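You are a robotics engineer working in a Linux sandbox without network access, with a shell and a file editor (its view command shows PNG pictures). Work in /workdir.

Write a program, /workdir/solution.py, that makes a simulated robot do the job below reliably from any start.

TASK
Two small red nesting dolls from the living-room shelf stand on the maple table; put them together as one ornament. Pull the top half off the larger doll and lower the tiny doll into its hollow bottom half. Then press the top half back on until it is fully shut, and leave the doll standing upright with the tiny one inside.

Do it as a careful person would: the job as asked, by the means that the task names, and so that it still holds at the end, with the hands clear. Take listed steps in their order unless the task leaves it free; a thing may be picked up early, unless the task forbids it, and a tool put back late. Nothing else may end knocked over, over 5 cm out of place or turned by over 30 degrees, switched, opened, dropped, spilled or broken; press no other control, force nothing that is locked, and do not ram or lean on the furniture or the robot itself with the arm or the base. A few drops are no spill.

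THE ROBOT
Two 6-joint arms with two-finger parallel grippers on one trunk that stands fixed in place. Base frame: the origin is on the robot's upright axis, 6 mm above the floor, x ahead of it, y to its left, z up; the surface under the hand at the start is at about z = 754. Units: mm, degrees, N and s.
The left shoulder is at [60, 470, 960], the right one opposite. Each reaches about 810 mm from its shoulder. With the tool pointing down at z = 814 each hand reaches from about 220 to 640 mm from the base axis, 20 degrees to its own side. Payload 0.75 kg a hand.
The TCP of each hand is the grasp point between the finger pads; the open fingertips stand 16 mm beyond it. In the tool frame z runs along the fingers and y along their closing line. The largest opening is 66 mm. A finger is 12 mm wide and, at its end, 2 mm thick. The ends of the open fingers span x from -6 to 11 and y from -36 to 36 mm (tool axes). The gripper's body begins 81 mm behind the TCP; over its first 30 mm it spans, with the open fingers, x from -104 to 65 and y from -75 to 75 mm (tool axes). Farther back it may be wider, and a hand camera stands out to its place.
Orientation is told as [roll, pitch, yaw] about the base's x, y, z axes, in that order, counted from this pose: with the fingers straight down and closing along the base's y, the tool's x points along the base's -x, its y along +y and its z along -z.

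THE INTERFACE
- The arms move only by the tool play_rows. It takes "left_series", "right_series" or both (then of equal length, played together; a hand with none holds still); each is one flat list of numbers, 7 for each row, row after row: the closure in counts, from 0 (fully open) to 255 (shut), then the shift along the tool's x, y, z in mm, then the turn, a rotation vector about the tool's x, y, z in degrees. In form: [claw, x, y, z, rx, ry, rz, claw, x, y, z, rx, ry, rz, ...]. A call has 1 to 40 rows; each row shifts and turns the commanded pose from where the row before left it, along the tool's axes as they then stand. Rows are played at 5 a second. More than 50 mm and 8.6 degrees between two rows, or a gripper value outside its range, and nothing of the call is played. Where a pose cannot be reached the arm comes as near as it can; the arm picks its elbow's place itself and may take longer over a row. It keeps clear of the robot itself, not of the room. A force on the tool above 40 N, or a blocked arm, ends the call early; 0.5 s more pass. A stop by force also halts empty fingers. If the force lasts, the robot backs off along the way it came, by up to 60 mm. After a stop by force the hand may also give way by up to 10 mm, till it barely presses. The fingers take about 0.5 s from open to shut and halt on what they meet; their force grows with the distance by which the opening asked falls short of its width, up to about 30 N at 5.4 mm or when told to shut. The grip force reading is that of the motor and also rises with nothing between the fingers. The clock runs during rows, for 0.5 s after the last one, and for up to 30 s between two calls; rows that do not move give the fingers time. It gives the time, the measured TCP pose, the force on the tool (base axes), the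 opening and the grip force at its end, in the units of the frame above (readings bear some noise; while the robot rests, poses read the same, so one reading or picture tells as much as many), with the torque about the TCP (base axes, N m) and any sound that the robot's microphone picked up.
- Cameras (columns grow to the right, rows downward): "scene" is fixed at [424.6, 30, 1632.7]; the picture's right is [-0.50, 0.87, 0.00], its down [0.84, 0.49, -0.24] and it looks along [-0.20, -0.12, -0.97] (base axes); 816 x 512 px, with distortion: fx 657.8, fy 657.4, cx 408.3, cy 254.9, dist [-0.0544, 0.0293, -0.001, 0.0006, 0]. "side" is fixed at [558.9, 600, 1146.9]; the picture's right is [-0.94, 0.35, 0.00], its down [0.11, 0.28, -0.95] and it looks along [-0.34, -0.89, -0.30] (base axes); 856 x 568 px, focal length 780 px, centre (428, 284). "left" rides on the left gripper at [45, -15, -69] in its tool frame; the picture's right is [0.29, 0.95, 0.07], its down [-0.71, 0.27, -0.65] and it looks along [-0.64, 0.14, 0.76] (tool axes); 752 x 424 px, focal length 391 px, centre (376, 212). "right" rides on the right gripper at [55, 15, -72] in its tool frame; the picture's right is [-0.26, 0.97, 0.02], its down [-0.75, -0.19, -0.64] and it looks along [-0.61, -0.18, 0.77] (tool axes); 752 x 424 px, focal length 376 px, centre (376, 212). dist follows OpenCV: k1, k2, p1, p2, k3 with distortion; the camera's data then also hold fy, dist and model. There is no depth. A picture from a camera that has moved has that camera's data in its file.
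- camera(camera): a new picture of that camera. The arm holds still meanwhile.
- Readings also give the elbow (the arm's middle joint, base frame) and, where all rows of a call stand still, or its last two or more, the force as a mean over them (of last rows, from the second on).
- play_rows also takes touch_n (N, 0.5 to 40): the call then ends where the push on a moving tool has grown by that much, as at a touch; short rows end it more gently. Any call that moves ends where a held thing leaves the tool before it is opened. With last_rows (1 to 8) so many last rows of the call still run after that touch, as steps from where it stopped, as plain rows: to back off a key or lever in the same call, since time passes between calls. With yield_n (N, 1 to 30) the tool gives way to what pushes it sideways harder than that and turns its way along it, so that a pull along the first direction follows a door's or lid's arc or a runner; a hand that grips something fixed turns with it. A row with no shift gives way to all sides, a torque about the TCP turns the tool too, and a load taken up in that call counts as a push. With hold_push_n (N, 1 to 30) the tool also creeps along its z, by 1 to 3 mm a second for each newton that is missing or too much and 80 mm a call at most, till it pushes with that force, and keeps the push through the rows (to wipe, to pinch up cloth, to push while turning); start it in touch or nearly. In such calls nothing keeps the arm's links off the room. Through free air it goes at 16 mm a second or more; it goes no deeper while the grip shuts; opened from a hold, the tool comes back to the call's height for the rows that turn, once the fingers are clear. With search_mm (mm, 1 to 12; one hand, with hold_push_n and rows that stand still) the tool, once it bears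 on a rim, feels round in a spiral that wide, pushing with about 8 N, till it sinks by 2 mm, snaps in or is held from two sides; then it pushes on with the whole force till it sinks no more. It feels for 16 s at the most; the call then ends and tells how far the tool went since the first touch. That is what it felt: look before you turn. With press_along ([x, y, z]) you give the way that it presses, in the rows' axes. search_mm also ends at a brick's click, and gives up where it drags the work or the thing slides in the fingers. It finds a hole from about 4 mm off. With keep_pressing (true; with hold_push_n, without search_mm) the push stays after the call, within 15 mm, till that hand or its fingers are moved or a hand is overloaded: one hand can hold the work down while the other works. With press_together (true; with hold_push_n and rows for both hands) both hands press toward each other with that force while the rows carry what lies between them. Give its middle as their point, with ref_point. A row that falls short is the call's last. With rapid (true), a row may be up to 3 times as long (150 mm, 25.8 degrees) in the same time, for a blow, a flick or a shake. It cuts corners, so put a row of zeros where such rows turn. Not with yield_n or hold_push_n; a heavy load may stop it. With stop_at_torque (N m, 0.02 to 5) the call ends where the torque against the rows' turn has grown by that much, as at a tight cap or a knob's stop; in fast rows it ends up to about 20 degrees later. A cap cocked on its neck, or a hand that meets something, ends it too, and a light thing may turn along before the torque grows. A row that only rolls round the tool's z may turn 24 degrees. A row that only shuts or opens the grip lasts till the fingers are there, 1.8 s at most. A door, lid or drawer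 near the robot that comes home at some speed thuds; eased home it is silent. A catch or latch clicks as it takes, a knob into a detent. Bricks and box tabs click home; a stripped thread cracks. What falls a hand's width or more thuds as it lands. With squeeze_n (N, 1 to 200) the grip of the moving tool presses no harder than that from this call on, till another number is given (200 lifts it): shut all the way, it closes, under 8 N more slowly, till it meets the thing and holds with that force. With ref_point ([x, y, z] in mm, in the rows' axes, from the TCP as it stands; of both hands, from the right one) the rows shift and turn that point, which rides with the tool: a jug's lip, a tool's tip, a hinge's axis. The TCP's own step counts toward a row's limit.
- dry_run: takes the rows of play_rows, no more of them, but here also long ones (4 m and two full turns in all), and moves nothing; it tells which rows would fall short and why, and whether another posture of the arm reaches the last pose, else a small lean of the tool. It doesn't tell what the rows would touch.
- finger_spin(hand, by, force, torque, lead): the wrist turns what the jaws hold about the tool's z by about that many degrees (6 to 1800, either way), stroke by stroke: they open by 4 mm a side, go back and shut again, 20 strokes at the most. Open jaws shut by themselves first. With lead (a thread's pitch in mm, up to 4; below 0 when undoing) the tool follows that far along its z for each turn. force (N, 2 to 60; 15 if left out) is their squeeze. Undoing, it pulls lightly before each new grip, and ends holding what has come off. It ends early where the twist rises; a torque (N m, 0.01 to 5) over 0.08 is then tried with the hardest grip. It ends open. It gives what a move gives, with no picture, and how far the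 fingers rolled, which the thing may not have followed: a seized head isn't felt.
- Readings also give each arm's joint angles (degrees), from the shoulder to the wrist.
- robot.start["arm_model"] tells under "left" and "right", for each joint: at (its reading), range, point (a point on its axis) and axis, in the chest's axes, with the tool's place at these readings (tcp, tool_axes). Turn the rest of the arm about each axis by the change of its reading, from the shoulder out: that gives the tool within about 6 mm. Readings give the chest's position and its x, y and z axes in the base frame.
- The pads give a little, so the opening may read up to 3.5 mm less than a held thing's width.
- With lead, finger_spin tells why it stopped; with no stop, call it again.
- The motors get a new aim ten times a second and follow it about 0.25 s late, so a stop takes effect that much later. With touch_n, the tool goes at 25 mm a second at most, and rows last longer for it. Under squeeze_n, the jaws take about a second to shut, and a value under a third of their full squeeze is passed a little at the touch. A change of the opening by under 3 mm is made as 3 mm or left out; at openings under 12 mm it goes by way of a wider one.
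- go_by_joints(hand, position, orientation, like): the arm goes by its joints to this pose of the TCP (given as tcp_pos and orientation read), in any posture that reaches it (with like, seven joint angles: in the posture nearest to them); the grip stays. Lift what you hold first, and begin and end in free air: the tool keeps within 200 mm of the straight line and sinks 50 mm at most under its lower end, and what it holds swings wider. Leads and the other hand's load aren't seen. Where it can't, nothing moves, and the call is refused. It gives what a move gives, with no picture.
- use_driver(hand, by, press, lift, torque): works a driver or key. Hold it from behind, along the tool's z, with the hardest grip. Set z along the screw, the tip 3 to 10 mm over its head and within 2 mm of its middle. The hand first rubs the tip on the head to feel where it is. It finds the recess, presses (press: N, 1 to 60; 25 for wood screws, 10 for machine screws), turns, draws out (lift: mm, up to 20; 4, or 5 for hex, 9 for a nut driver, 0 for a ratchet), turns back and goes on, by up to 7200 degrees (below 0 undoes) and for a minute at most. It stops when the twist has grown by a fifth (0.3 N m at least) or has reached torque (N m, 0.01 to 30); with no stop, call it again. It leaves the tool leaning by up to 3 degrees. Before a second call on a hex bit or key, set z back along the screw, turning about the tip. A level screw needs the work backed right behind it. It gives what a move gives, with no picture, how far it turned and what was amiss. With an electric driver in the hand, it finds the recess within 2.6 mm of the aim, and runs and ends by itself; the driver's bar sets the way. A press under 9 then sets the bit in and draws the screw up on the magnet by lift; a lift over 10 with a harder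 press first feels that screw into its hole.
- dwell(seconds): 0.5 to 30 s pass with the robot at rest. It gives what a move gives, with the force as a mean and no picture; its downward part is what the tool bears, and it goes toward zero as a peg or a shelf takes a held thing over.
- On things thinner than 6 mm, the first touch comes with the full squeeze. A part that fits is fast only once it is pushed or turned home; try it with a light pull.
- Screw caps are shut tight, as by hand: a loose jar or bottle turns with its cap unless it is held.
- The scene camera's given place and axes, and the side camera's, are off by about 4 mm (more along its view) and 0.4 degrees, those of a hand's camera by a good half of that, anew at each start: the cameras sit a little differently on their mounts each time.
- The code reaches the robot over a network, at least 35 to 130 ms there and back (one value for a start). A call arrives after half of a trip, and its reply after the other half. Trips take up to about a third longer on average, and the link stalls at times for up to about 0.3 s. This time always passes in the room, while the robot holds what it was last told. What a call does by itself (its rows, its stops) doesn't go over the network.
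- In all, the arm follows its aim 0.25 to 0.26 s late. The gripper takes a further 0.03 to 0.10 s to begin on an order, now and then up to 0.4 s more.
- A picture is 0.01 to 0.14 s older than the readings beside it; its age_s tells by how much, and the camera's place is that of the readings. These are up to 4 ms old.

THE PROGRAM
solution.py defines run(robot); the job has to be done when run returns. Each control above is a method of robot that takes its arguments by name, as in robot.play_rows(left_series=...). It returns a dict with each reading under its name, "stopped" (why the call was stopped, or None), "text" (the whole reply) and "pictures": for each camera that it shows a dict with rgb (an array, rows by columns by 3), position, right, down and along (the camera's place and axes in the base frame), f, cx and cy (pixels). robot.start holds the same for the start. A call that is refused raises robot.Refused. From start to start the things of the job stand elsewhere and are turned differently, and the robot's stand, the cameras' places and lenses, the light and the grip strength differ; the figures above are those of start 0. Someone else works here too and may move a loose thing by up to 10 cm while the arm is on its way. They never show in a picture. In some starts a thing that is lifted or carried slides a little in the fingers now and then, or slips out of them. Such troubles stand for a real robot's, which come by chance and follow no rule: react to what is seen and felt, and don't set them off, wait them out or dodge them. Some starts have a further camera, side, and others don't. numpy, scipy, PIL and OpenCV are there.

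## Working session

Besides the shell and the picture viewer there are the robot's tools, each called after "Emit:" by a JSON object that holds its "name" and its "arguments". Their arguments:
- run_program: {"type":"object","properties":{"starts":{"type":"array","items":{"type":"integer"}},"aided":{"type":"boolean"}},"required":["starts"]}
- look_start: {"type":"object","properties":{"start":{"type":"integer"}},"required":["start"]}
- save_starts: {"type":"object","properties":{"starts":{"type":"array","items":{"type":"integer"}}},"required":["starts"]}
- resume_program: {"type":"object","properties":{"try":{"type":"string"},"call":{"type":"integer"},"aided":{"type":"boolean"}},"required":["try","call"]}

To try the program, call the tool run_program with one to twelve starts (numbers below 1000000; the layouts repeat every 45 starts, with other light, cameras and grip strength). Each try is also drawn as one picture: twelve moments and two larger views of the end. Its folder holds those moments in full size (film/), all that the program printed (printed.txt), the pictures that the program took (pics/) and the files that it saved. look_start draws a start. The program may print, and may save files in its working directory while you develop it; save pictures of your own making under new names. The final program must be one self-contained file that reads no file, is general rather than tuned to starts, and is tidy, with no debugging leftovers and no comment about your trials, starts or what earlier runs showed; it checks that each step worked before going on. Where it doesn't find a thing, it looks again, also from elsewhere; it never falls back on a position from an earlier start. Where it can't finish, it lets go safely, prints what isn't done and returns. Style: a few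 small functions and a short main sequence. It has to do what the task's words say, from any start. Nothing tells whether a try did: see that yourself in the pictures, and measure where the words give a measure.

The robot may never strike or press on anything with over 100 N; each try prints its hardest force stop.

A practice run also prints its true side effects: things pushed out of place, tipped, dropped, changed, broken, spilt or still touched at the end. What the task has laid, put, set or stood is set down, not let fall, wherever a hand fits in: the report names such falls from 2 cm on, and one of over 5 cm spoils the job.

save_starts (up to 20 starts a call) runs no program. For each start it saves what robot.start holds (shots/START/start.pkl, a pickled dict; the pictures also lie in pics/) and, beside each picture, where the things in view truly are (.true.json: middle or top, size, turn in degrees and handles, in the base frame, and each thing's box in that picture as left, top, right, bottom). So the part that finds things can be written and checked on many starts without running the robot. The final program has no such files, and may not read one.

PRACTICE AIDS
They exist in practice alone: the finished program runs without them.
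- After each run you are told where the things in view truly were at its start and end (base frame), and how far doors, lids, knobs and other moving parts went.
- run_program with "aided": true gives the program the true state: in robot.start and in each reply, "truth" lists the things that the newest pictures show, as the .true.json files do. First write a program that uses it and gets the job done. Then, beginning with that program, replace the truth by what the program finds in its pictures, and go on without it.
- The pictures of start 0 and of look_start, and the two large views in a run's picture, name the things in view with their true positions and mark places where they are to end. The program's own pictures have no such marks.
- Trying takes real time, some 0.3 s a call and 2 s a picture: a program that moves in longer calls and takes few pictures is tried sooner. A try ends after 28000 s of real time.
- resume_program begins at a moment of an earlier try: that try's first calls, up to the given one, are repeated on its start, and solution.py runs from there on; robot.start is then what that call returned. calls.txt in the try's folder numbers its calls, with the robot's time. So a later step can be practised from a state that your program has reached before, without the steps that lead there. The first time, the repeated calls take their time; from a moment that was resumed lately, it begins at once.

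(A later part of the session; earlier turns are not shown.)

```bash
cd /workdir; cat > lst.py <<'E'
import pickle,json,glob,os,numpy as np
for s in sorted(int(x) for x in os.listdir('shots')):
    if s<33: continue
    d=pickle.load(open(f'shots/{s}/start.pkl','rb'))
    t={x['name']:x for x in json.load(open(f'shots/{s}/pics/000_scene.true.json'))['things']}
    b=t.get('second smallest nesting doll');sm=t.get('smallest nesting doll');tp=t.get('top of the second smallest nesting doll')
    f=lambda x:None if x is None else (x['centre'][:2],x['size'][0],x['foot_top_z'],'box' in x)
    print(s,f(b),f(tp),f(sm),list(d['pictures'])[3:])
print()
for s in [0,1,2,3,4,5,6,7,8,20,21,22,33,45,46,1000,900001]:
    d=pickle.load(open(f'shots/{s}/start.pkl','rb'))
    print(s,d['left_tcp_pos'],d['left_orientation'],d['right_tcp_pos'],d['right_orientation'],d['pictures']['scene']['position'],d['pictures']['scene']['along'],d['pictures']['scene']['f'],d['pictures'].get('side',{}).get('position'))
E
python3 lst.py
cat > mont.py <<'E'
import sys,cv2,numpy as np
def mont(files,cols,w,out,labels=None):
    ims=[]
    for i,f in enumerate(files):
        im=cv2.imread(f) if isinstance(f,str) else f
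        h=int(im.shape[0]*w/im.shape[1]); im=cv2.resize(im,(w,h),interpolation=cv2.INTER_AREA if w<im.shape[1] else cv2.INTER_CUBIC)
        if labels: cv2.putText(im,str(labels[i]),(3,14),0,0.5,(0,255,0),1)
        ims.append(im)
    H=max(i.shape[0] for i in ims)
    ims=[np.pad(i,((0,H-i.shape[0]),(0,0),(0,0))) for i in ims]
    while len(ims)%cols: ims.append(np.zeros_like(ims[0]))
    cv2.imwrite(out,np.vstack([np.hstack(ims[i:i+cols]) for i in range(0,len(ims),cols)]))
E
python3 -c "
from mont import *
S=[1,2,3,7,9,11,13,18,21,25,31,33]
mont([f'shots/{s}/pics/000_scene.png' for s in S],3,620,'pics/m.png',S)"
```

```text
33 ([573.0, -672.0], 34.0, [763.0, 793.0], True) None ([570.0, -616.0], 23.0, [763.0, 802.0], True) ['side']
34 ([439.0, 12.0], 30.0, [756.0, 783.0], True) ([439.0, 12.0], 30.0, [780.0, 809.0], True) ([432.0, -65.0], 20.0, [756.0, 791.0], True) ['side']
35 ([431.0, 22.0], 30.0, [754.0, 781.0], True) ([431.0, 22.0], 30.0, [778.0, 807.0], True) ([566.0, -51.0], 20.0, [754.0, 789.0], True) ['side']
36 ([447.0, 138.0], 31.0, [755.0, 782.0], True) ([447.0, 138.0], 31.0, [780.0, 809.0], True) ([528.0, 13.0], 21.0, [755.0, 791.0], True) ['side']
37 ([484.0, 90.0], 33.0, [754.0, 783.0], True) ([484.0, 90.0], 33.0, [780.0, 812.0], True) ([487.0, -65.0], 22.0, [754.0, 792.0], True) ['side']
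38 ([519.0, 63.0], 33.0, [765.0, 794.0], True) ([519.0, 63.0], 33.0, [791.0, 822.0], True) ([397.0, -38.0], 22.0, [765.0, 802.0], True) ['side']
39 ([423.0, 1.0], 32.0, [761.0, 790.0], True) ([423.0, 1.0], 32.0, [787.0, 818.0], True) ([380.0, 9.0], 21.0, [761.0, 798.0], True) ['side']
40 ([443.0, 40.0], 31.0, [753.0, 780.0], True) ([443.0, 40.0], 31.0, [777.0, 807.0], True) ([323.0, -89.0], 21.0, [753.0, 788.0], True) ['side']
41 ([500.0, -28.0], 31.0, [763.0, 790.0], True) ([500.0, -28.0], 31.0, [787.0, 817.0], True) ([504.0, -209.0], 21.0, [763.0, 798.0], True) ['side']
42 ([473.0, 44.0], 31.0, [763.0, 790.0], True) ([473.0, 44.0], 30.0, [787.0, 816.0], True) ([341.0, 25.0], 20.0, [763.0, 798.0], True) ['side']
43 ([445.0, 18.0], 29.0, [756.0, 782.0], True) ([445.0, 18.0], 29.0, [779.0, 808.0], True) ([485.0, -66.0], 20.0, [756.0, 790.0], True) ['side']
44 ([476.0, 67.0], 30.0, [752.0, 779.0], True) ([476.0, 67.0], 30.0, [776.0, 805.0], True) ([497.0, -44.0], 20.0, [752.0, 787.0], True) ['side']
45 ([480.0, -5.0], 34.0, [754.0, 784.0], True) ([480.0, -5.0], 34.0, [781.0, 813.0], True) ([337.0, -116.0], 23.0, [754.0, 793.0], True) ['side']
46 ([508.0, -58.0], 29.0, [761.0, 786.0], True) ([508.0, -58.0], 29.0, [784.0, 812.0], True) ([468.0, -21.0], 19.0, [761.0, 794.0], True) ['side']
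47 ([408.0, 71.0], 33.0, [758.0, 787.0], True) ([408.0, 71.0], 33.0, [784.0, 816.0], True) ([292.0, -84.0], 22.0, [758.0, 796.0], True) ['side']
48 ([439.0, 79.0], 31.0, [751.0, 779.0], True) ([439.0, 79.0], 31.0, [776.0, 806.0], True) ([330.0, 89.0], 21.0, [751.0, 787.0], True) ['side']
49 ([442.0, 8.0], 31.0, [752.0, 779.0], True) ([442.0, 8.0], 30.0, [776.0, 805.0], True) ([458.0, -85.0], 20.0, [752.0, 787.0], True) ['side']
100 ([417.0, 65.0], 32.0, [751.0, 779.0], True) ([417.0, 65.0], 32.0, [776.0, 807.0], True) ([364.0, -16.0], 21.0, [751.0, 787.0], True) ['side']
101 ([469.0, 17.0], 33.0, [766.0, 794.0], True) ([469.0, 17.0], 32.0, [791.0, 822.0], True) ([609.0, -87.0], 22.0, [766.0, 803.0], True) ['side']
1000 ([417.0, 65.0], 32.0, [751.0, 779.0], True) ([417.0, 65.0], 32.0, [776.0, 807.0], True) ([364.0, -16.0], 21.0, [751.0, 787.0], True) ['side']
1001 ([469.0, 17.0], 33.0, [766.0, 794.0], False) ([469.0, 17.0], 32.0, [791.0, 822.0], True) ([609.0, -86.0], 22.0, [766.0, 803.0], True) ['side']
5000 ([446.0, 92.0], 34.0, [765.0, 795.0], True) ([446.0, 92.0], 34.0, [792.0, 824.0], True) ([366.0, 51.0], 22.0, [765.0, 804.0], True) ['side']
5001 ([473.0, 72.0], 33.0, [751.0, 780.0], True) ([473.0, 72.0], 33.0, [777.0, 809.0], True) ([381.0, 7.0], 22.0, [751.0, 789.0], True) ['side']
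70001 ([441.0, 51.0], 30.0, [768.0, 794.0], True) ([441.0, 51.0], 29.0, [791.0, 819.0], True) ([361.0, -56.0], 20.0, [768.0, 802.0], True) ['side']
70002 ([511.0, 57.0], 31.0, [769.0, 796.0], True) ([511.0, 57.0], 30.0, [793.0, 822.0], True) ([501.0, -23.0], 20.0, [769.0, 804.0], True) ['side']
900001 ([508.0, -58.0], 29.0, [761.0, 786.0], True) ([508.0, -58.0], 29.0, [784.0, 812.0], True) ([468.0, -21.0], 19.0, [761.0, 794.0], True) ['side']
900002 ([408.0, 71.0], 33.0, [758.0, 787.0], True) ([408.0, 71.0], 33.0, [784.0, 816.0], True) ([292.0, -84.0], 22.0, [758.0, 796.0], True) ['side']

0 [344.1, 83.6, 1028.2] [0.5, 0.5, -0.2] [265.7, -116.5, 1077.8] [-0.5, 0.3, 0.0] [ 424.6   30.  1632.7] [-0.205  -0.1181 -0.9716] 657.8 [ 558.9  600.  1146.9]
1 [275.0, 93.3, 1063.9] [0.8, 0.4, 0.0] [387.7, -242.7, 992.7] [-0.5, 0.4, 0.0] [ 122.1   10.2 1571.2] [ 0.4077 -0.1304 -0.9038] 709.7 [ 905.5  235.1 1213.8]
2 [309.5, 172.9, 1078.8] [0.5, 0.5, -0.1] [343.2, -87.0, 1009.2] [-0.7, 0.4, 0.0] [  93.9 -145.8 1608.7] [ 0.2387  0.2093 -0.9483] 583.9 [ 719.   947.1 1158. ]
3 [322.7, 266.8, 1088.0] [0.5, 0.5, 0.0] [346.5, -73.5, 1034.7] [-0.6, 0.4, 0.0] [-101.1  -29.3 1911. ] [ 0.3835  0.1117 -0.9167] 716.8 [ 886.1  364.5 1109.6]
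4 [319.0, 154.5, 1051.5] [0.6, 0.5, -0.1] [326.6, -136.6, 1015.0] [-0.6, 0.5, 0.1] [ 276.9  -84.9 1606.6] [ 0.0965  0.1028 -0.99  ] 724.0 [ 889.6  313.9 1174.8]
5 [366.4, 201.8, 1022.7] [0.6, 0.5, 0.0] [345.9, -73.2, 979.1] [-0.8, 0.5, 0.1] [-113.9  -31.6 1901.1] [ 0.4301  0.0853 -0.8988] 668.6 [ 116.1 -596.2 1068.4]
6 [313.1, 166.2, 1047.6] [0.6, 0.4, 0.0] [329.8, -129.3, 1030.6] [-0.6, 0.4, 0.1] [ 171.1 -116.3 1601.3] [ 0.2655  0.1969 -0.9438] 675.8 [ 916.7  224.2 1200.5]
7 [316.5, 158.2, 1048.6] [0.5, 0.6, 0.0] [278.7, -79.8, 1054.5] [-0.7, 0.2, 0.0] [ 246.   -32.6 1622.2] [ 0.1798  0.1329 -0.9747] 675.2 [ 642.1 -562.2 1126.4]
8 [345.9, 76.4, 1017.6] [0.7, 0.5, 0.0] [352.4, -225.5, 1032.4] [-0.4, 0.4, -0.1] [   8.9   45.1 1590.2] [ 0.4101 -0.1349 -0.902 ] 662.1 [ 647.   485.  1144.7]
20 [389.6, 233.7, 1045.9] [0.4, 0.5, 0.0] [279.5, -75.2, 1080.4] [-0.7, 0.5, 0.2] [ 517.3  120.8 1578.2] [-0.3423 -0.1767 -0.9228] 675.2 [ 595.5  670.9 1077.7]
21 [289.1, -21.9, 974.2] [1.0, 0.3, 0.0] [378.2, -428.0, 1038.7] [-0.2, 0.7, 0.1] [ 416.4 -507.6 1825.9] [ 0.0121 -0.1931 -0.9811] 695.7 [1130.9 -755.7 1248.7]
22 [363.9, 207.1, 1020.7] [0.6, 0.6, 0.0] [337.0, -106.6, 1000.7] [-0.6, 0.4, 0.1] [ 158.3  -66.3 1618.7] [ 0.1693  0.1822 -0.9686] 688.8 [-194.8  555.  1083.8]
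33 [286.9, -33.4, 975.1] [1.0, 0.5, -0.2] [173.9, -810.4, 1029.5] [0.8, 0.3, 0.0] [ 594.7 -278.1 1795.6] [-0.1857 -0.4283 -0.8844] 675.2 [ 981.5   32.1 1309.3]
45 [329.4, 130.1, 1017.8] [0.6, 0.5, -0.1] [314.1, -164.3, 1053.7] [-0.5, 0.4, 0.0] [ 113.6    4.4 1622.4] [ 0.2935 -0.0421 -0.955 ] 629.6 [ 545.3  631.2 1046.4]
46 [278.0, 84.3, 1089.0] [0.8, 0.4, 0.0] [297.4, -193.6, 1097.5] [-0.5, 0.3, 0.0] [ 577.3  -21.3 1586.4] [-0.3174 -0.0266 -0.9479] 682.0 [ 503.2  560.8 1167. ]
1000 [374.6, 185.3, 1017.5] [0.5, 0.6, 0.0] [334.3, -115.1, 998.8] [-0.5, 0.5, 0.1] [ 121.7  -46.9 1586.2] [ 0.2731  0.0864 -0.9581] 663.2 [ 898.4  207.1 1135. ]
900001 [283.2, 64.7, 1049.5] [0.8, 0.4, 0.0] [323.4, -145.8, 1031.6] [-0.4, 0.3, 0.1] [ 713.5 -223.8 1891.6] [-0.3297  0.1872 -0.9253] 702.7 [1005.8  738.4 1095.6]
```

View /workdir/pics/m.png

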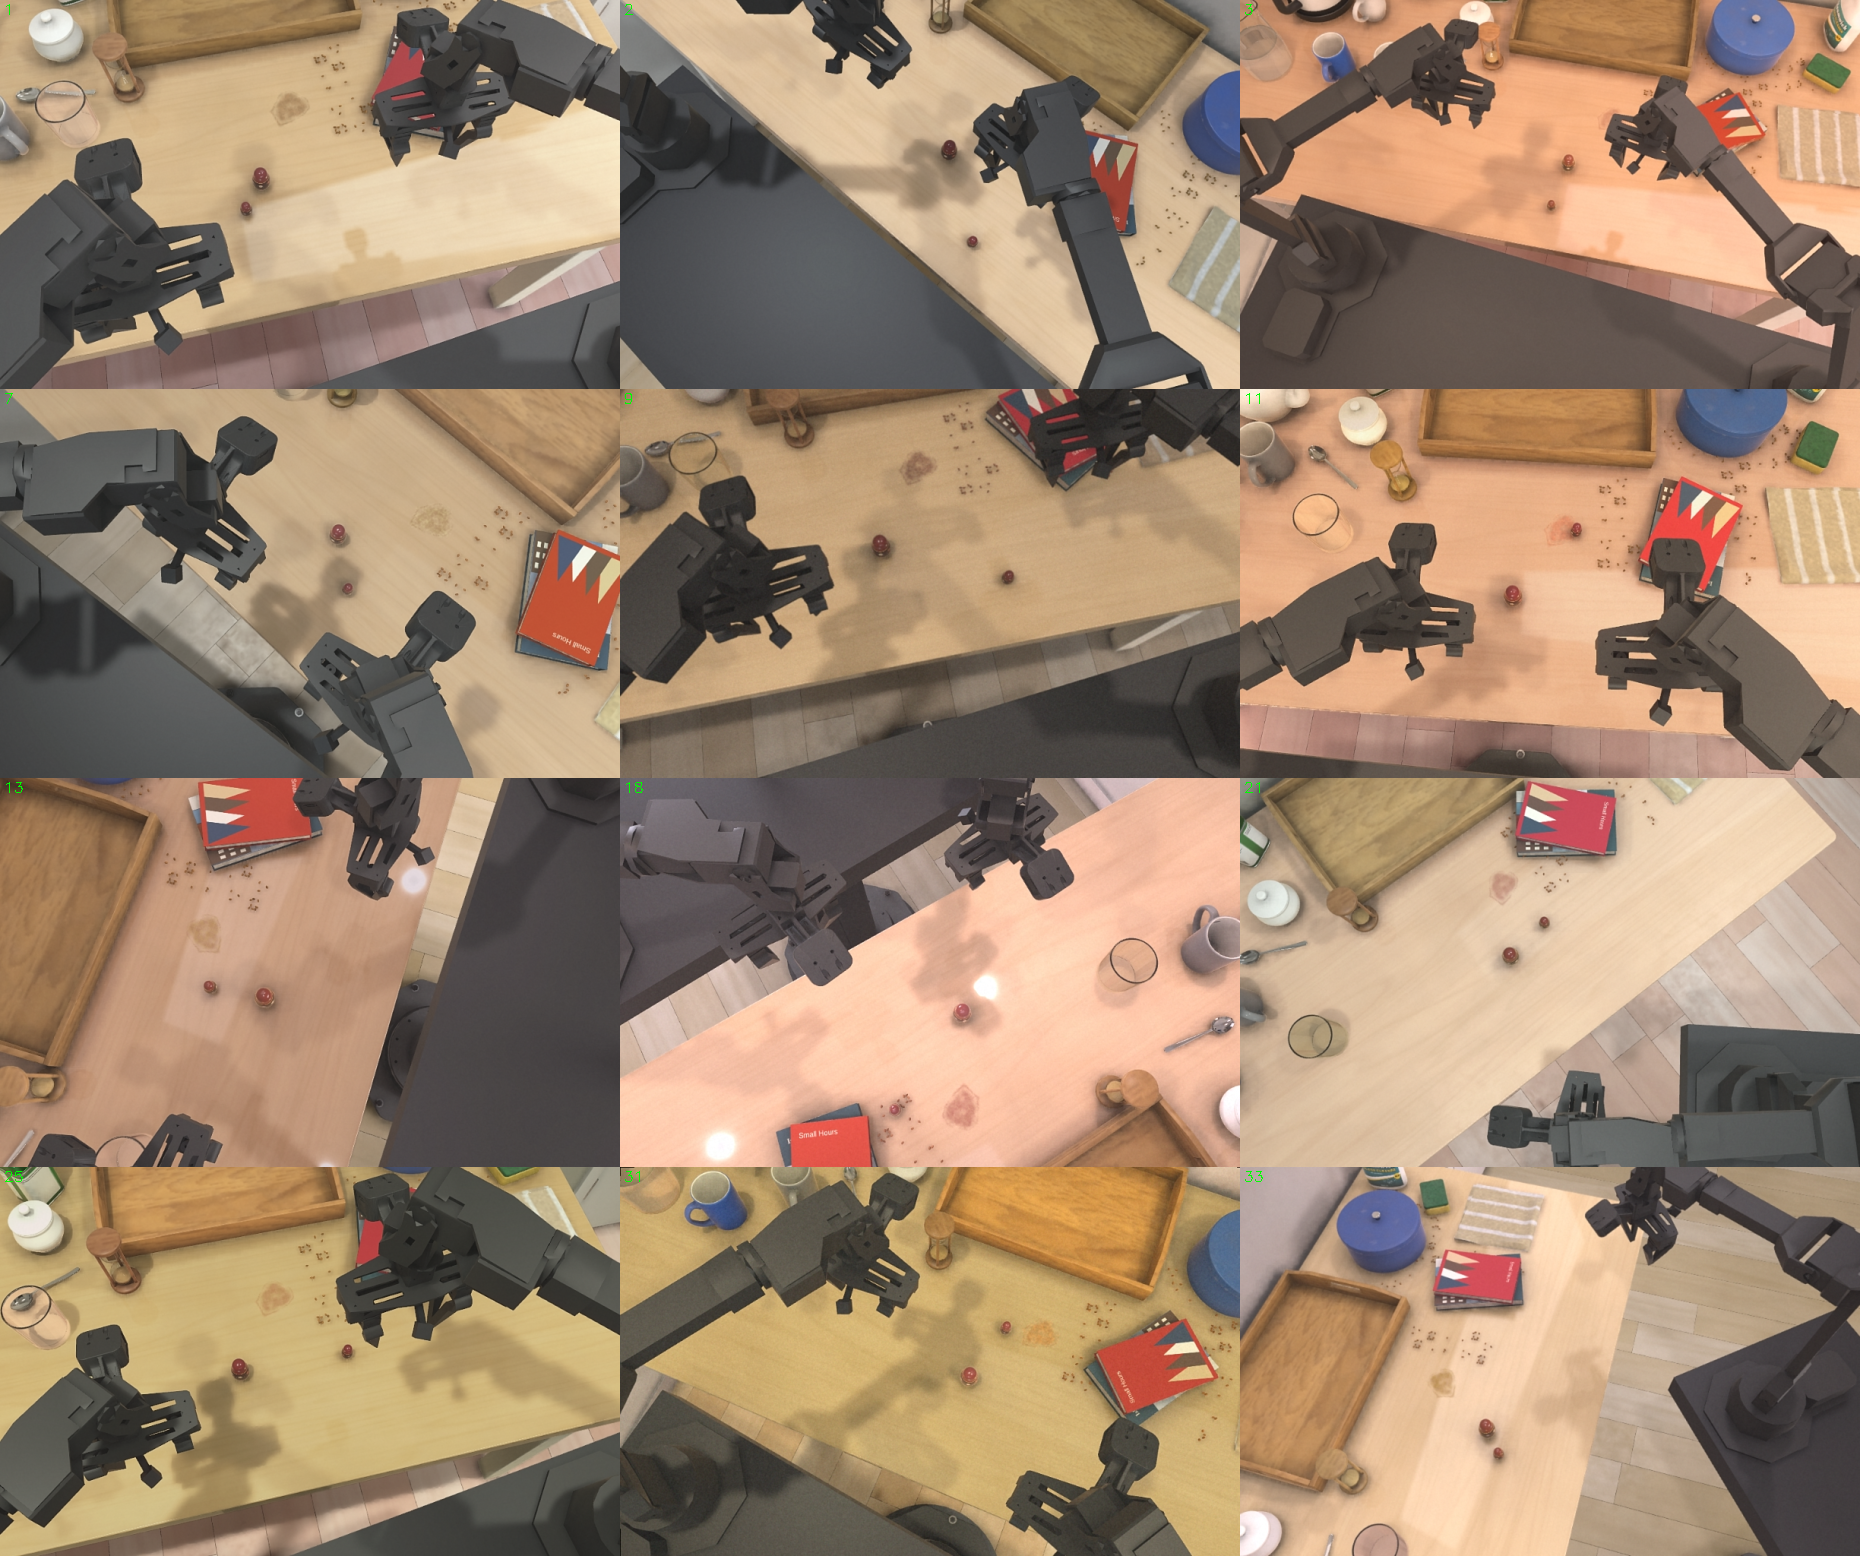

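```bash
cd /workdir; python3 -c "
from mont import *
import json
ims=[];L=[]
for s in range(0,24):
  for c in ['side']:
    t={x['name']:x for x in json.load(open(f'shots/{s}/pics/000_{c}.true.json'))['things']}
    b=t.get('top of the second smallest nesting doll')
    if b and 'box' in b:
        x0,y0,x1,y1=b['box'];cx=(x0+x1)//2;cy=y1-10
        im=np.pad(cv2.imread(f'shots/{s}/pics/000_{c}.png'),((60,60),(60,60),(0,0)))
        ims.append(im[cy+10:cy+110,cx+20:cx+100]);L.append(s)
mont(ims,8,240,'pics/m.png',L)
S=[21,33]
mont([f'shots/{s}/pics/000_{c}.png' for s in S for c in ['side','right','left']],3,620,'pics/m2.png')"
```

```text
(no output)
```

View /workdir/pics/m.png

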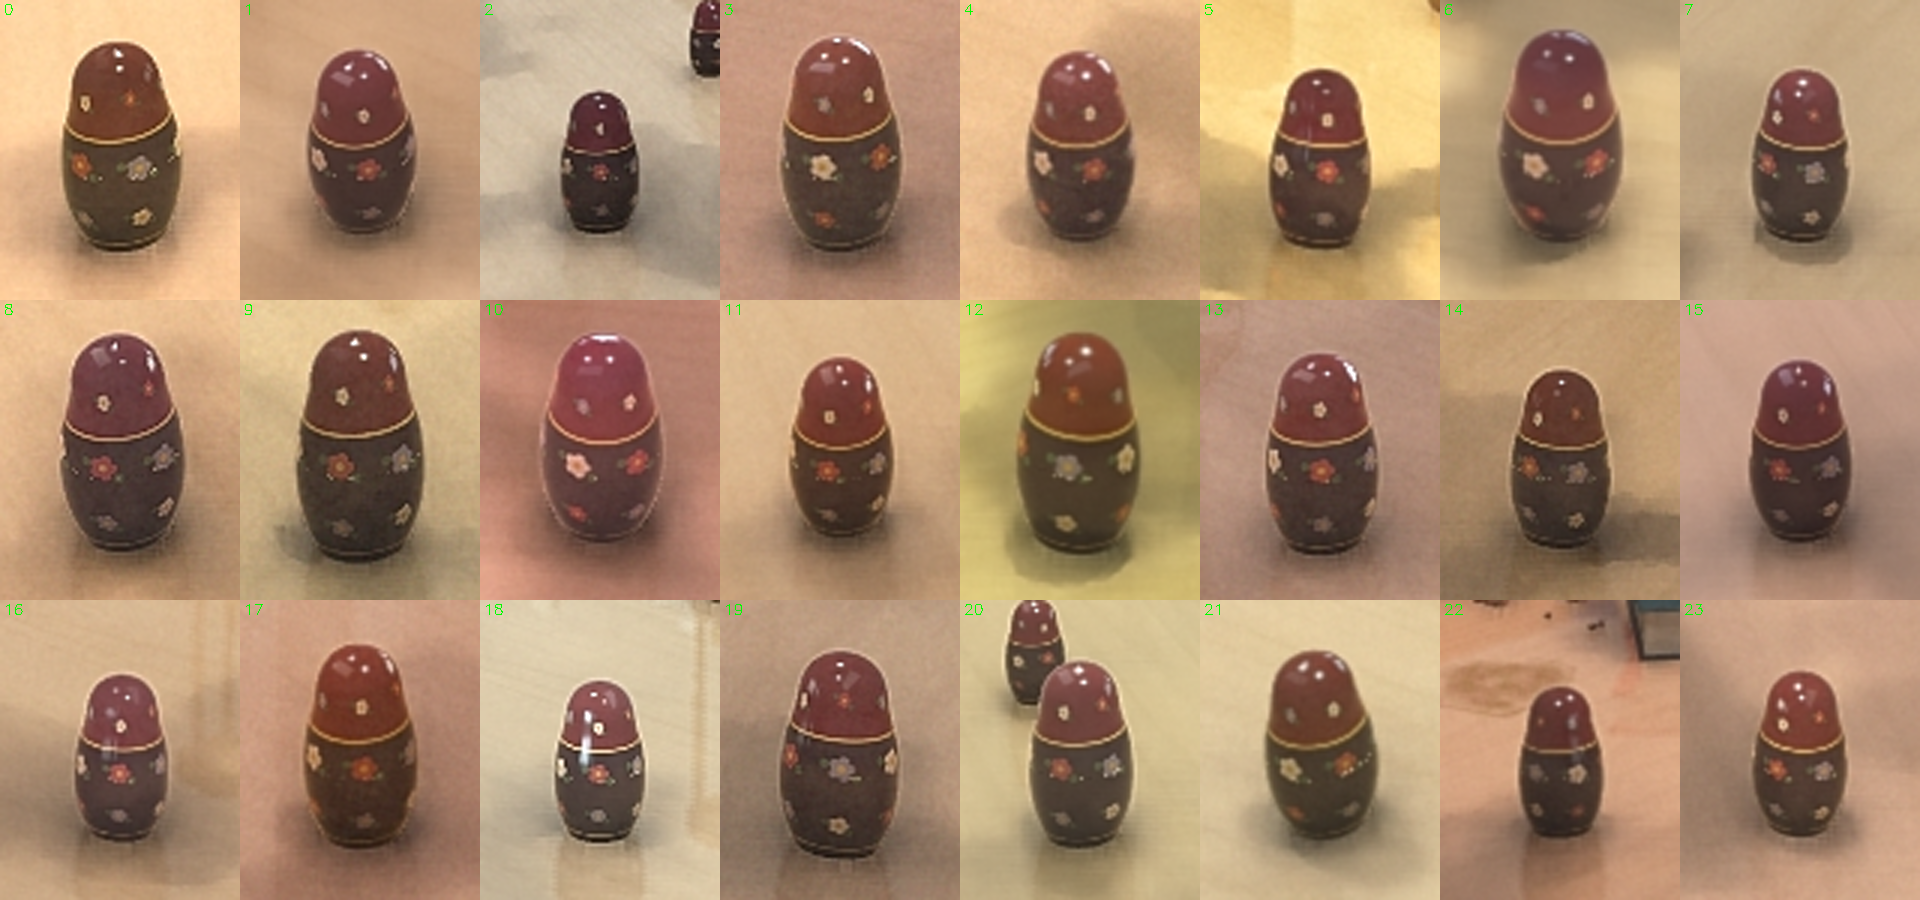

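View /workdir/pics/m2.png

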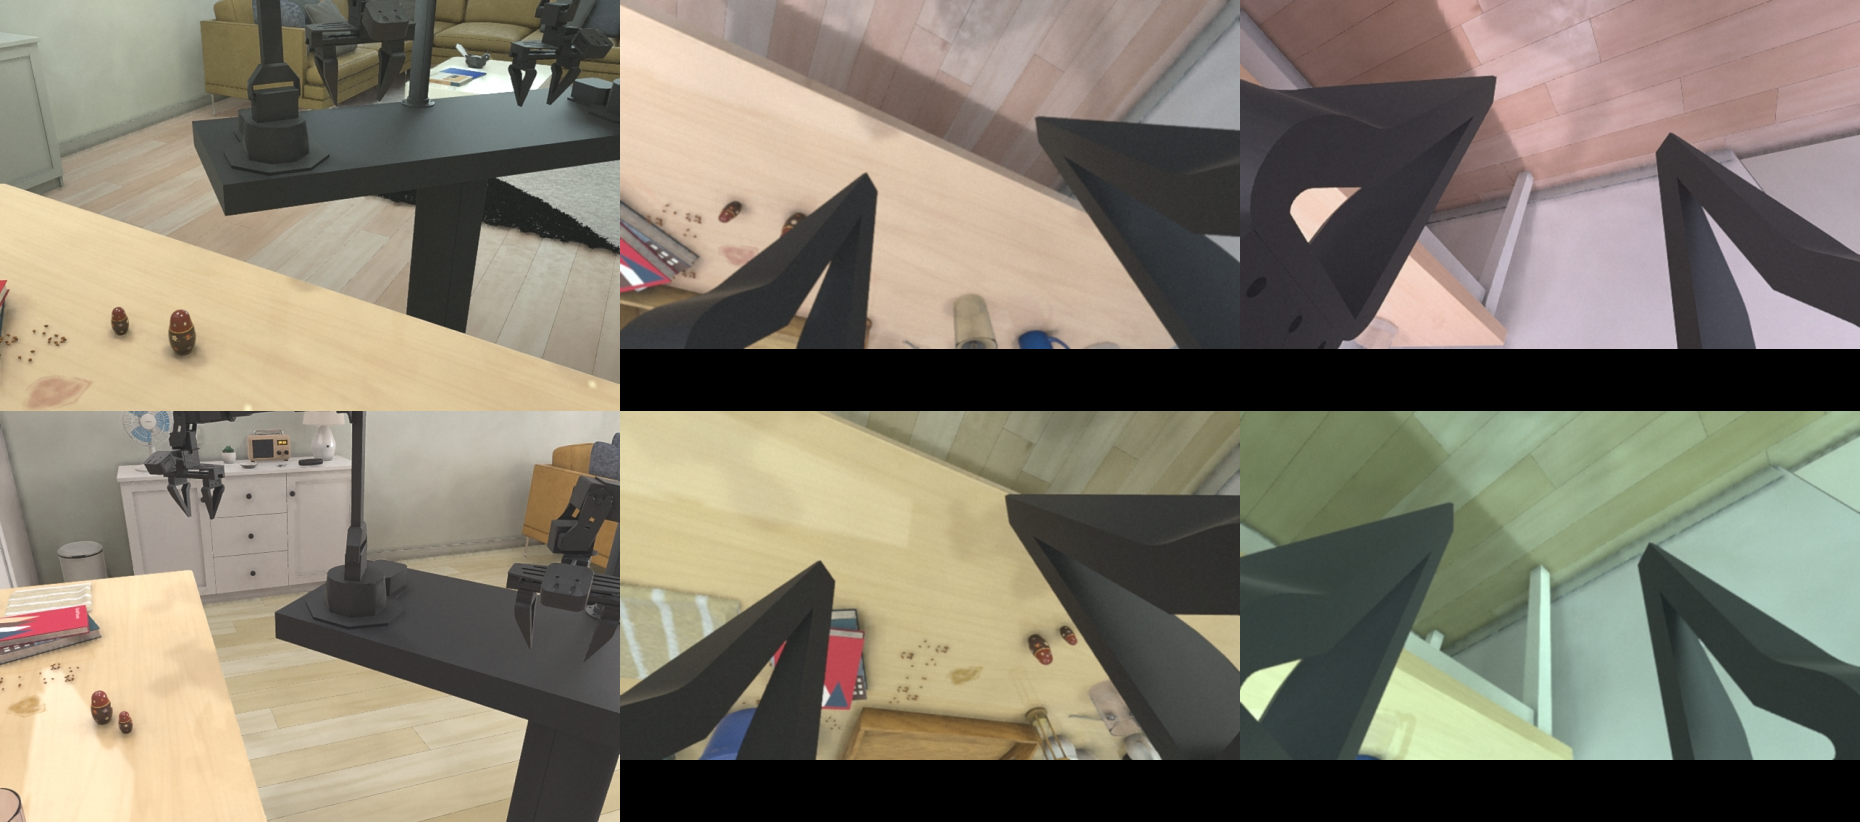

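```bash
cd /workdir; cat > solution.py <<'E'
import numpy as np, time
from scipy.spatial.transform import Rotation as Rot
R0=np.diag([-1.,1,-1])
def pose(r,h):
    return np.array(r[h+'_tcp_pos']), Rot.from_euler('xyz',r[h+'_orientation'],degrees=True).as_matrix()@R0
def run(robot):
    print([a for a in dir(robot) if not a.startswith('_')])
    print(robot.start.get('truth'))
    def pr(tag,r): print(tag,r['time_s'],r['left_tcp_pos'],r['left_orientation'],r['left_force'],r['left_grip_width'],r['left_finger_force'],r['left_joint angles'],r['stopped'],list(r['pictures']))
    t=time.time()
    r=robot.play_rows(left_series=[0,0,0,0,0,0,0]); print(r['text']); print(r.keys()); print(time.time()-t)
    for i in range(2):
        r=robot.play_rows(left_series=[0,0,0,0,0,0,0]); pr('zero',r)
    r=robot.play_rows(left_series=[0,-10,5,20,0,0,0]*5); pr('move 50,25,-100',r)
    for i in range(3):
        r=robot.play_rows(left_series=[0,0,0,0,0,0,0]); pr('zero',r)
    for ax in range(3):
      for sg in (1,-1):
        for i in range(6):
            row=[0]*7; row[1+ax]=sg
            r=robot.play_rows(left_series=row); pr(f'ax{ax} {sg}',r)
    r=robot.dry_run(left_series=[0,-400,0,0,0,0,0]); print(r)
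    r=robot.camera(camera='left'); print(r['text'], r.keys())
    for c in (50,100,150,200,230,255,0):
        r=robot.play_rows(left_series=[c,0,0,0,0,0,0],right_series=[c,0,0,0,0,0,0]); pr(f'claw {c}',r)
        if c in (100,200,255): robot.camera(camera='left'); robot.camera(camera='right')
    r=robot.go_by_joints(hand='left',position=[400,100,900],orientation=[0,-40,-70]); pr('gbj',r); print(r['text'])
    r=robot.play_rows(left_series=[0,0,0,0,0,0,0]); pr('zero',r)
    r=robot.dwell(seconds=1); print(r['text'])
    robot.camera(camera='side')
E
```

```text
(no output)
```

Emit:
{"name": "run_program", "arguments": {"starts": [0], "aided": true}}

```text
start 0: the program ran to its end; ended at 45 s after 62 calls; force stops 0; side effects: none; picture: runs/004_start0/film.png
truly, at the start (base frame, mm): second smallest nesting doll middle [480.0, -5.0, 769.0], turned 69.0 degrees; smallest nesting doll middle [337.0, -116.0, 774.0], turned 68.0 degrees; top of the second smallest nesting doll middle [480.0, -5.0, 797.0], turned 69.0 degrees; tumbler middle [672.0, 242.0, 800.0], turned 128.0 degrees
truly, at the end (base frame, mm): second smallest nesting doll middle [480.0, -5.0, 769.0], turned 69.0 degrees; smallest nesting doll middle [337.0, -116.0, 774.0], turned 68.0 degrees; top of the second smallest nesting doll middle [480.0, -5.0, 797.0], turned 69.0 degrees; tumbler middle [672.0, 242.0, 800.0], turned 128.0 degrees
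law 100 35.5 [392.1, 109.9, 929.5] [0.3, 0.6, -0.2] [-13.2, 14.0, -4.7] 40.0 0.1 [47.2, 29.3, 0.0, 72.8, 0.3, 78.6, 47.0] None []
claw 150 36.5 [392.1, 109.9, 929.5] [0.3, 0.6, -0.2] [-4.2, 5.0, 1.2] 27.0 0.0 [47.2, 29.3, 0.0, 72.8, 0.3, 78.6, 47.0] None []
claw 200 37.5 [392.7, 109.8, 930.9] [0.3, 0.5, -0.2] [-13.5, 16.1, -4.7] 13.9 0.1 [47.2, 29.3, 0.0, 72.5, 0.1, 78.7, 47.0] None []
claw 230 38.4 [392.3, 109.5, 930.9] [0.3, 0.6, -0.2] [-12.0, 12.5, -3.7] 5.9 0.0 [47.2, 29.3, 0.0, 72.5, 0.3, 78.7, 47.0] None []
claw 255 39.4 [392.6, 109.8, 930.9] [0.3, 0.5, -0.2] [-10.3, 10.6, -3.5] 0.0 23.2 [47.2, 29.3, 0.0, 72.5, 0.2, 78.7, 47.0] None []
claw 0 40.6 [392.3, 109.6, 930.9] [0.3, 0.5, -0.1] [-12.0, 12.4, -3.0] 66.0 0.0 [47.2, 29.3, 0.0, 72.5, 0.2, 78.8, 47.0] None []
gbj 42.9 [396.0, 100.6, 879.8] [-1.8, -37.8, -69.2] [12.8, -11.2, -4.8] 66.0 0.0 [40.3, 19.3, 0.0, 108.9, 47.2, 26.1, -68.0] None []
time_s: 42.9
left_tcp_pos: [396.0, 100.6, 879.8]
left_orientation: [-1.8, -37.8, -69.2]
left_force: [12.8, -11.2, -4.8]
left_ft_torque: [0.16, 0.33, -0.3]
left_grip_width: 66.0
left_finger_force: 0.0
left_joint angles: [40.3, 19.3, 0.0, 108.9, 47.2, 26.1, -68.0]
left_elbow: [179.0, 369.0, 1223.0]
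right_tcp_pos: [265.7, -116.4, 1077.8]
right_orientation: [-0.5, 0.3, 0.0]
right_force: [-0.2, -1.5, -2.0]
right_ft_torque: [0.2, -0.02, 0.06]
right_grip_width: 66.0
right_finger_force: 0.1
right_joint angles: [59.8, 10.5, 0.0, 73.2, 0.0, 97.0, 59.8]
right_elbow: [117.0, -371.9, 1243.8]
chest position: [-0.1, -0.1, 959.9]
chest axes: [[1.0, 0.0, 0.0], [0.0, 1.0, 0.0], [0.0, 0.0, 1.0]]
zero 43.6 [396.0, 100.7, 879.7] [-1.8, -37.8, -69.1] [12.6, -12.2, -3.5] 66.0 0.1 [40.3, 19.3, 0.0, 108.9, 47.3, 26.1, -68.0] None []
time_s: 45.2
left_tcp_pos: [396.0, 100.7, 879.7]
left_orientation: [-1.8, -37.8, -69.1]
left_force: [12.8, -12.0, -4.4]
left_mean force: [13.03, -11.23, -4.62]
left_ft_torque: [0.11, 0.34, -0.32]
left_grip_width: 66.0
left_finger_force: 0.0
left_joint angles: [40.3, 19.3, 0.0, 108.9, 47.3, 26.1, -68.0]
left_elbow: [179.0, 370.0, 1223.0]
right_tcp_pos: [265.7, -116.4, 1077.8]
right_orientation: [-0.5, 0.3, 0.0]
right_force: [-0.1, -1.9, -2.2]
right_mean force: [-0.22, -1.69, -1.91]
right_ft_torque: [0.19, -0.11, 0.03]
right_grip_width: 66.0
right_finger_force: 0.1
right_joint angles: [59.8, 10.5, 0.0, 73.2, 0.0, 97.0, 59.8]
right_elbow: [117.0, -371.9, 1243.8]
chest position: [-0.1, -0.1, 959.9]
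chest axes: [[1.0, 0.0, 0.0], [0.0, 1.0, 0.0], [0.0, 0.0, 1.0]]
```

```bash
cd /workdir; ls runs/004_start0 runs/004_start0/*/; grep -v -E '^(right_|chest|left_(el|ft|gr|fi))' runs/004_start0/printed.txt | cut -c1-420 | head -75; head -5 runs/004_start0/calls.txt
```

```text
runs/004_start0:
calls.txt
film
film.png
pics
printed.txt
solution.py

runs/004_start0/film/:
00_0s.png
01_5s.png
02_11s.png
03_11s.png
04_16s.png
05_21s.png
06_27s.png
07_32s.png
08_38s.png
09_38s.png
10_43s.png
11_45s.png

runs/004_start0/pics/:
000_left.json
000_left.png
000_right.json
000_right.png
000_scene.json
000_scene.png
000_side.json
000_side.png
051_left.json
051_left.png
054_left.json
054_left.png
055_right.json
055_right.png
059_left.json
059_left.png
060_right.json
060_right.png
063_left.json
063_left.png
064_right.json
064_right.png
070_side.json
070_side.png
['Refused', 'start']
[{'name': 'second smallest nesting doll', 'centre': [480.0, -5.0, 769.0], 'size': [34.0, 34.0, 30.0], 'yaw': 69.0, 'tilt': 0, 'foot_top_z': [754.0, 784.0]}, {'name': 'smallest nesting doll', 'centre': [337.0, -116.0, 774.0], 'size': [23.0, 23.0, 39.0], 'yaw': 68.0, 'tilt': 0, 'foot_top_z': [754.0, 793.0]}, {'name': 'top of the second smallest nesting doll', 'centre': [480.0, -5.0, 797.0], 'size': [34.0, 34.0, 32.0], 
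time_s: 0.8
left_tcp_pos: [343.9, 83.4, 1028.2]
left_orientation: [0.5, 0.5, -0.2]
left_force: [5.8, -8.6, 5.4]
left_mean force: [4.76, -6.5, 4.6]
left_joint angles: [53.6, 25.5, 0.0, 60.1, 0.2, 95.1, 53.5]
left joints allow a turn about the tool's z of: [220.0, -120.0]
dict_keys(['stopped', 'text', 'time_s', 'left_tcp_pos', 'left_orientation', 'left_force', 'left_mean force', 'left_ft_torque', 'left_grip_width', 'left_finger_force', 'left_joint angles', 'left_elbow', 'right_tcp_pos', 'right_orientation', 'right_force', 'right_mean force', 'right_ft_torque', 'right_grip_width', 'right_finger_force', 'right_joint angles', 'right_elbow', "left joints allow a turn about the tool's z of
0.5789692401885986
zero 1.6 [343.9, 83.4, 1028.2] [0.5, 0.5, -0.2] [7.0, -7.9, 6.3] 66.0 0.1 [53.6, 25.5, 0.0, 60.1, 0.2, 95.1, 53.5] None []
zero 2.3 [343.9, 83.4, 1028.2] [0.5, 0.5, -0.2] [5.0, -7.8, 6.2] 66.0 0.1 [53.6, 25.5, 0.0, 60.1, 0.2, 95.1, 53.5] None []
move 50,25,-100 3.9 [394.9, 106.7, 937.8] [-0.4, -0.1, -0.1] [2.5, -3.7, 6.4] 66.0 0.0 [47.2, 29.2, 0.0, 71.5, 0.2, 79.1, 47.0] None []
zero 4.6 [395.2, 106.8, 936.5] [-0.4, 0.0, -0.1] [2.6, -4.2, 6.5] 66.0 0.1 [47.2, 29.2, 0.0, 71.6, 0.3, 78.9, 47.0] None []
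zero 5.4 [395.2, 106.8, 936.5] [-0.4, 0.0, -0.1] [1.6, -3.2, 6.4] 66.0 0.0 [47.2, 29.2, 0.0, 71.6, 0.3, 78.9, 47.0] None []
zero 6.2 [395.2, 106.8, 936.5] [-0.4, 0.0, -0.1] [2.4, -3.0, 7.1] 66.0 0.1 [47.2, 29.2, 0.0, 71.6, 0.3, 78.9, 47.0] None []
ax0 1 6.9 [394.3, 107.8, 934.9] [-0.2, 0.1, -0.1] [4.5, -5.3, 6.3] 66.0 0.0 [47.2, 29.2, 0.0, 71.9, 0.3, 78.8, 47.0] None []
ax0 1 7.7 [393.3, 109.0, 932.2] [0.0, 0.3, -0.1] [6.8, -5.9, 5.0] 66.0 0.2 [47.2, 29.2, 0.0, 72.4, 0.3, 78.6, 47.0] None []
ax0 1 8.4 [392.4, 109.3, 931.5] [0.2, 0.4, -0.1] [8.4, -7.0, 4.5] 66.0 0.0 [47.2, 29.2, 0.0, 72.6, 0.3, 78.6, 47.0] None []
ax0 1 9.2 [391.6, 109.4, 929.7] [0.2, 0.5, -0.2] [8.6, -7.3, 4.9] 66.0 0.0 [47.3, 29.2, 0.0, 73.0, 0.3, 78.4, 47.0] None []
ax0 1 9.9 [390.6, 109.9, 928.4] [0.4, 0.6, -0.2] [9.1, -8.4, 4.7] 66.0 0.0 [47.4, 29.2, 0.0, 73.2, 0.3, 78.3, 47.1] None []
ax0 1 10.7 [388.5, 109.7, 926.3] [0.5, 0.8, -0.2] [10.6, -10.4, 4.1] 66.0 0.1 [47.5, 29.2, 0.0, 73.7, 0.3, 78.1, 47.2] None []
ax0 -1 11.5 [388.5, 109.8, 926.2] [0.5, 0.8, -0.2] [8.0, -9.7, 2.3] 66.0 0.0 [47.5, 29.2, 0.0, 73.7, 0.3, 78.1, 47.2] None []
ax0 -1 12.2 [388.5, 109.7, 926.2] [0.5, 0.8, -0.2] [-1.7, 2.4, -3.1] 66.0 0.2 [47.5, 29.2, 0.0, 73.7, 0.3, 78.1, 47.2] None []
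ax0 -1 13.0 [388.9, 110.1, 926.2] [0.5, 0.8, -0.1] [-2.9, 3.3, -1.4] 66.0 0.0 [47.5, 29.2, 0.0, 73.7, 0.3, 78.1, 47.2] None []
ax0 -1 13.8 [388.9, 110.1, 926.2] [0.5, 0.8, -0.2] [-8.2, 8.0, -5.1] 66.0 0.0 [47.5, 29.2, 0.0, 73.7, 0.3, 78.1, 47.2] None []
ax0 -1 14.5 [389.9, 109.8, 927.5] [0.4, 0.7, -0.1] [-11.8, 11.7, -5.7] 66.0 0.0 [47.4, 29.2, 0.0, 73.4, 0.2, 78.2, 47.2] None []
ax0 -1 15.3 [390.7, 109.4, 928.8] [0.3, 0.6, -0.1] [-13.4, 13.1, -4.7] 66.0 0.1 [47.4, 29.2, 0.0, 73.1, 0.2, 78.3, 47.2] None []
ax1 1 16.0 [391.2, 109.9, 928.8] [0.3, 0.6, -0.1] [-6.1, 5.8, -1.5] 66.0 0.0 [47.3, 29.2, 0.0, 73.1, 0.2, 78.3, 47.1] None []
ax1 1 16.8 [392.0, 110.7, 928.9] [0.3, 0.6, -0.1] [1.3, -1.3, 0.6] 66.0 0.1 [47.2, 29.2, 0.0, 73.1, 0.2, 78.3, 47.0] None []
ax1 1 17.5 [392.1, 110.7, 928.9] [0.3, 0.6, -0.1] [0.9, -2.5, 0.5] 66.0 0.0 [47.2, 29.2, 0.0, 73.1, 0.2, 78.3, 47.0] None []
ax1 1 18.3 [392.0, 111.2, 928.4] [0.4, 0.6, -0.1] [7.4, -10.1, 3.9] 66.0 0.0 [47.1, 29.2, 0.0, 73.2, 0.2, 78.3, 47.0] None []
ax1 1 19.1 [392.6, 112.6, 927.6] [0.5, 0.7, -0.1] [9.5, -10.9, 4.5] 66.0 0.1 [47.0, 29.2, 0.0, 73.4, 0.3, 78.3, 46.8] None []
ax1 1 19.8 [393.0, 113.3, 927.2] [0.5, 0.8, -0.1] [7.8, -9.5, 3.6] 66.0 0.1 [46.9, 29.2, 0.0, 73.4, 0.3, 78.3, 46.7] None []
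ax1 -1 20.6 [392.8, 113.6, 926.8] [0.5, 0.8, -0.1] [5.9, -5.7, 2.0] 66.0 0.1 [46.9, 29.2, 0.0, 73.5, 0.3, 78.2, 46.7] None []
ax1 -1 21.3 [392.8, 113.6, 926.8] [0.5, 0.8, -0.1] [-0.7, 1.7, -0.9] 66.0 0.0 [46.9, 29.2, 0.0, 73.5, 0.2, 78.2, 46.7] None []
ax1 -1 22.1 [392.8, 113.6, 926.8] [0.5, 0.8, -0.1] [-0.5, 2.5, -1.2] 66.0 0.1 [46.9, 29.2, 0.0, 73.5, 0.2, 78.2, 46.7] None []
ax1 -1 22.8 [392.6, 113.4, 926.8] [0.5, 0.8, -0.1] [-7.9, 9.7, -4.2] 66.0 0.0 [46.9, 29.2, 0.0, 73.5, 0.2, 78.2, 46.7] None []
ax1 -1 23.6 [392.0, 111.7, 927.7] [0.4, 0.7, -0.2] [-10.8, 12.4, -5.2] 66.0 0.1 [47.1, 29.2, 0.0, 73.3, 0.2, 78.2, 46.8] None []
ax1 -1 24.4 [392.7, 110.5, 929.7] [0.2, 0.5, -0.2] [-12.3, 14.0, -4.9] 66.0 0.1 [47.1, 29.2, 0.0, 72.9, 0.2, 78.4, 46.9] None []
ax2 1 25.1 [392.6, 110.4, 929.8] [0.2, 0.5, -0.2] [-11.7, 14.9, -4.6] 66.0 0.2 [47.1, 29.2, 0.0, 72.9, 0.2, 78.4, 46.9] None []
ax2 1 25.9 [392.5, 110.4, 929.8] [0.2, 0.5, -0.2] [-10.7, 12.3, -2.1] 66.0 0.0 [47.1, 29.2, 0.0, 72.9, 0.2, 78.4, 46.9] None []
ax2 1 26.6 [392.5, 110.3, 929.8] [0.2, 0.5, -0.2] [-7.6, 10.8, 1.4] 66.0 0.0 [47.2, 29.2, 0.0, 72.9, 0.2, 78.4, 46.9] None []
ax2 1 27.4 [392.6, 110.1, 929.8] [0.2, 0.5, -0.2] [-8.9, 8.6, 0.4] 66.0 0.0 [47.2, 29.2, 0.0, 72.9, 0.2, 78.3, 46.9] None []
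ax2 1 28.1 [392.8, 109.7, 929.1] [0.2, 0.4, -0.2] [-8.0, 7.9, 0.6] 66.0 0.0 [47.2, 29.3, 0.0, 72.9, 0.2, 78.2, 46.9] None []
ax2 1 28.9 [393.5, 109.1, 929.0] [0.0, 0.3, -0.2] [-0.4, 0.4, 4.5] 66.0 0.0 [47.2, 29.3, 0.0, 72.9, 0.2, 77.9, 46.9] None []
ax2 -1 29.7 [393.5, 109.0, 929.0] [0.0, 0.2, -0.2] [-2.5, 3.1, 3.3] 66.0 0.2 [47.2, 29.3, 0.0, 72.9, 0.2, 77.9, 46.9] None []
ax2 -1 30.4 [393.5, 109.0, 929.0] [0.0, 0.2, -0.2] [-3.8, 5.7, -0.5] 66.0 0.0 [47.2, 29.3, 0.0, 72.9, 0.2, 77.9, 46.9] None []
ax2 -1 31.2 [393.1, 108.6, 929.0] [0.0, 0.2, -0.2] [-6.3, 6.8, -0.4] 66.0 0.1 [47.2, 29.3, 0.0, 72.9, 0.2, 77.9, 47.0] None []
ax2 -1 31.9 [392.9, 108.9, 928.9] [0.1, 0.3, -0.2] [-10.8, 10.7, -3.7] 66.0 0.1 [47.2, 29.3, 0.0, 72.9, 0.2, 78.1, 47.0] None []
ax2 -1 32.7 [392.8, 109.0, 928.9] [0.1, 0.4, -0.2] [-8.8, 9.0, -2.0] 66.0 0.0 [47.2, 29.3, 0.0, 72.9, 0.2, 78.1, 47.0] None []
ax2 -1 33.5 [392.5, 109.3, 929.4] [0.2, 0.5, -0.2] [-12.2, 12.1, -4.0] 66.0 0.0 [47.2, 29.3, 0.0, 72.8, 0.2, 78.3, 47.0] None []
{'stopped': None, 'text': 'left hand would fall short: row 1 (row 1: the arm is stretched; short by 279.0 mm and 0.0 degrees; no clear posture reaches the last pose from here)', 'left hand would fall short': 'row 1 (row 1: the arm is stretched; short by 279.0 mm and 0.0 degrees; no clear posture reaches the last pose from here)', 'truth': [{'name': 'second smallest nesting doll', 'centre': [480.0, -5.0, 769.0], 'size
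taken dict_keys(['stopped', 'text', 'taken', 'truth', 'pictures'])
claw 50 34.5 [392.8, 109.9, 929.4] [0.3, 0.4, -0.2] [-11.7, 12.6, -4.3] 53.0 0.0 [47.2, 29.3, 0.0, 72.8, 0.1, 78.4, 47.0] None []
claw 100 35.5 [392.1, 109.9, 929.5] [0.3, 0.6, -0.2] [-13.2, 14.0, -4.7] 40.0 0.1 [47.2, 29.3, 0.0, 72.8, 0.3, 78.6, 47.0] None []
claw 150 36.5 [392.1, 109.9, 929.5] [0.3, 0.6, -0.2] [-4.2, 5.0, 1.2] 27.0 0.0 [47.2, 29.3, 0.0, 72.8, 0.3, 78.6, 47.0] None []
claw 200 37.5 [392.7, 109.8, 930.9] [0.3, 0.5, -0.2] [-13.5, 16.1, -4.7] 13.9 0.1 [47.2, 29.3, 0.0, 72.5, 0.1, 78.7, 47.0] None []
claw 230 38.4 [392.3, 109.5, 930.9] [0.3, 0.6, -0.2] [-12.0, 12.5, -3.7] 5.9 0.0 [47.2, 29.3, 0.0, 72.5, 0.3, 78.7, 47.0] None []
claw 255 39.4 [392.6, 109.8, 930.9] [0.3, 0.5, -0.2] [-10.3, 10.6, -3.5] 0.0 23.2 [47.2, 29.3, 0.0, 72.5, 0.2, 78.7, 47.0] None []
claw 0 40.6 [392.3, 109.6, 930.9] [0.3, 0.5, -0.1] [-12.0, 12.4, -3.0] 66.0 0.0 [47.2, 29.3, 0.0, 72.5, 0.2, 78.8, 47.0] None []
gbj 42.9 [396.0, 100.6, 879.8] [-1.8, -37.8, -69.2] [12.8, -11.2, -4.8] 66.0 0.0 [40.3, 19.3, 0.0, 108.9, 47.2, 26.1, -68.0] None []
time_s: 42.9
left_tcp_pos: [396.0, 100.6, 879.8]
left_orientation: [-1.8, -37.8, -69.2]
left_force: [12.8, -11.2, -4.8]
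left_joint angles: [40.3, 19.3, 0.0, 108.9, 47.2, 26.1, -68.0]
zero 43.6 [396.0, 100.7, 879.7] [-1.8, -37.8, -69.1] [12.6, -12.2, -3.5] 66.0 0.1 [40.3, 19.3, 0.0, 108.9, 47.3, 26.1, -68.0] None []
time_s: 45.2
left_tcp_pos: [396.0, 100.7, 879.7]
left_orientation: [-1.8, -37.8, -69.1]
left_force: [12.8, -12.0, -4.4]
left_mean force: [13.03, -11.23, -4.62]
left_joint angles: [40.3, 19.3, 0.0, 108.9, 47.3, 26.1, -68.0]
1 0.8 s play_rows
2 1.6 s play_rows
3 2.3 s play_rows
4 3.9 s play_rows
5 4.6 s play_rows
```

```bash
cd /workdir; python3 -c "
from mont import *
p='runs/004_start0/pics/'
mont([p+x+'.png' for x in ['054_left','055_right','063_left','064_right','070_side']]+['runs/004_start0/film/11_45s.png'],2,752,'pics/m.png')"
```

```text
(no output)
```

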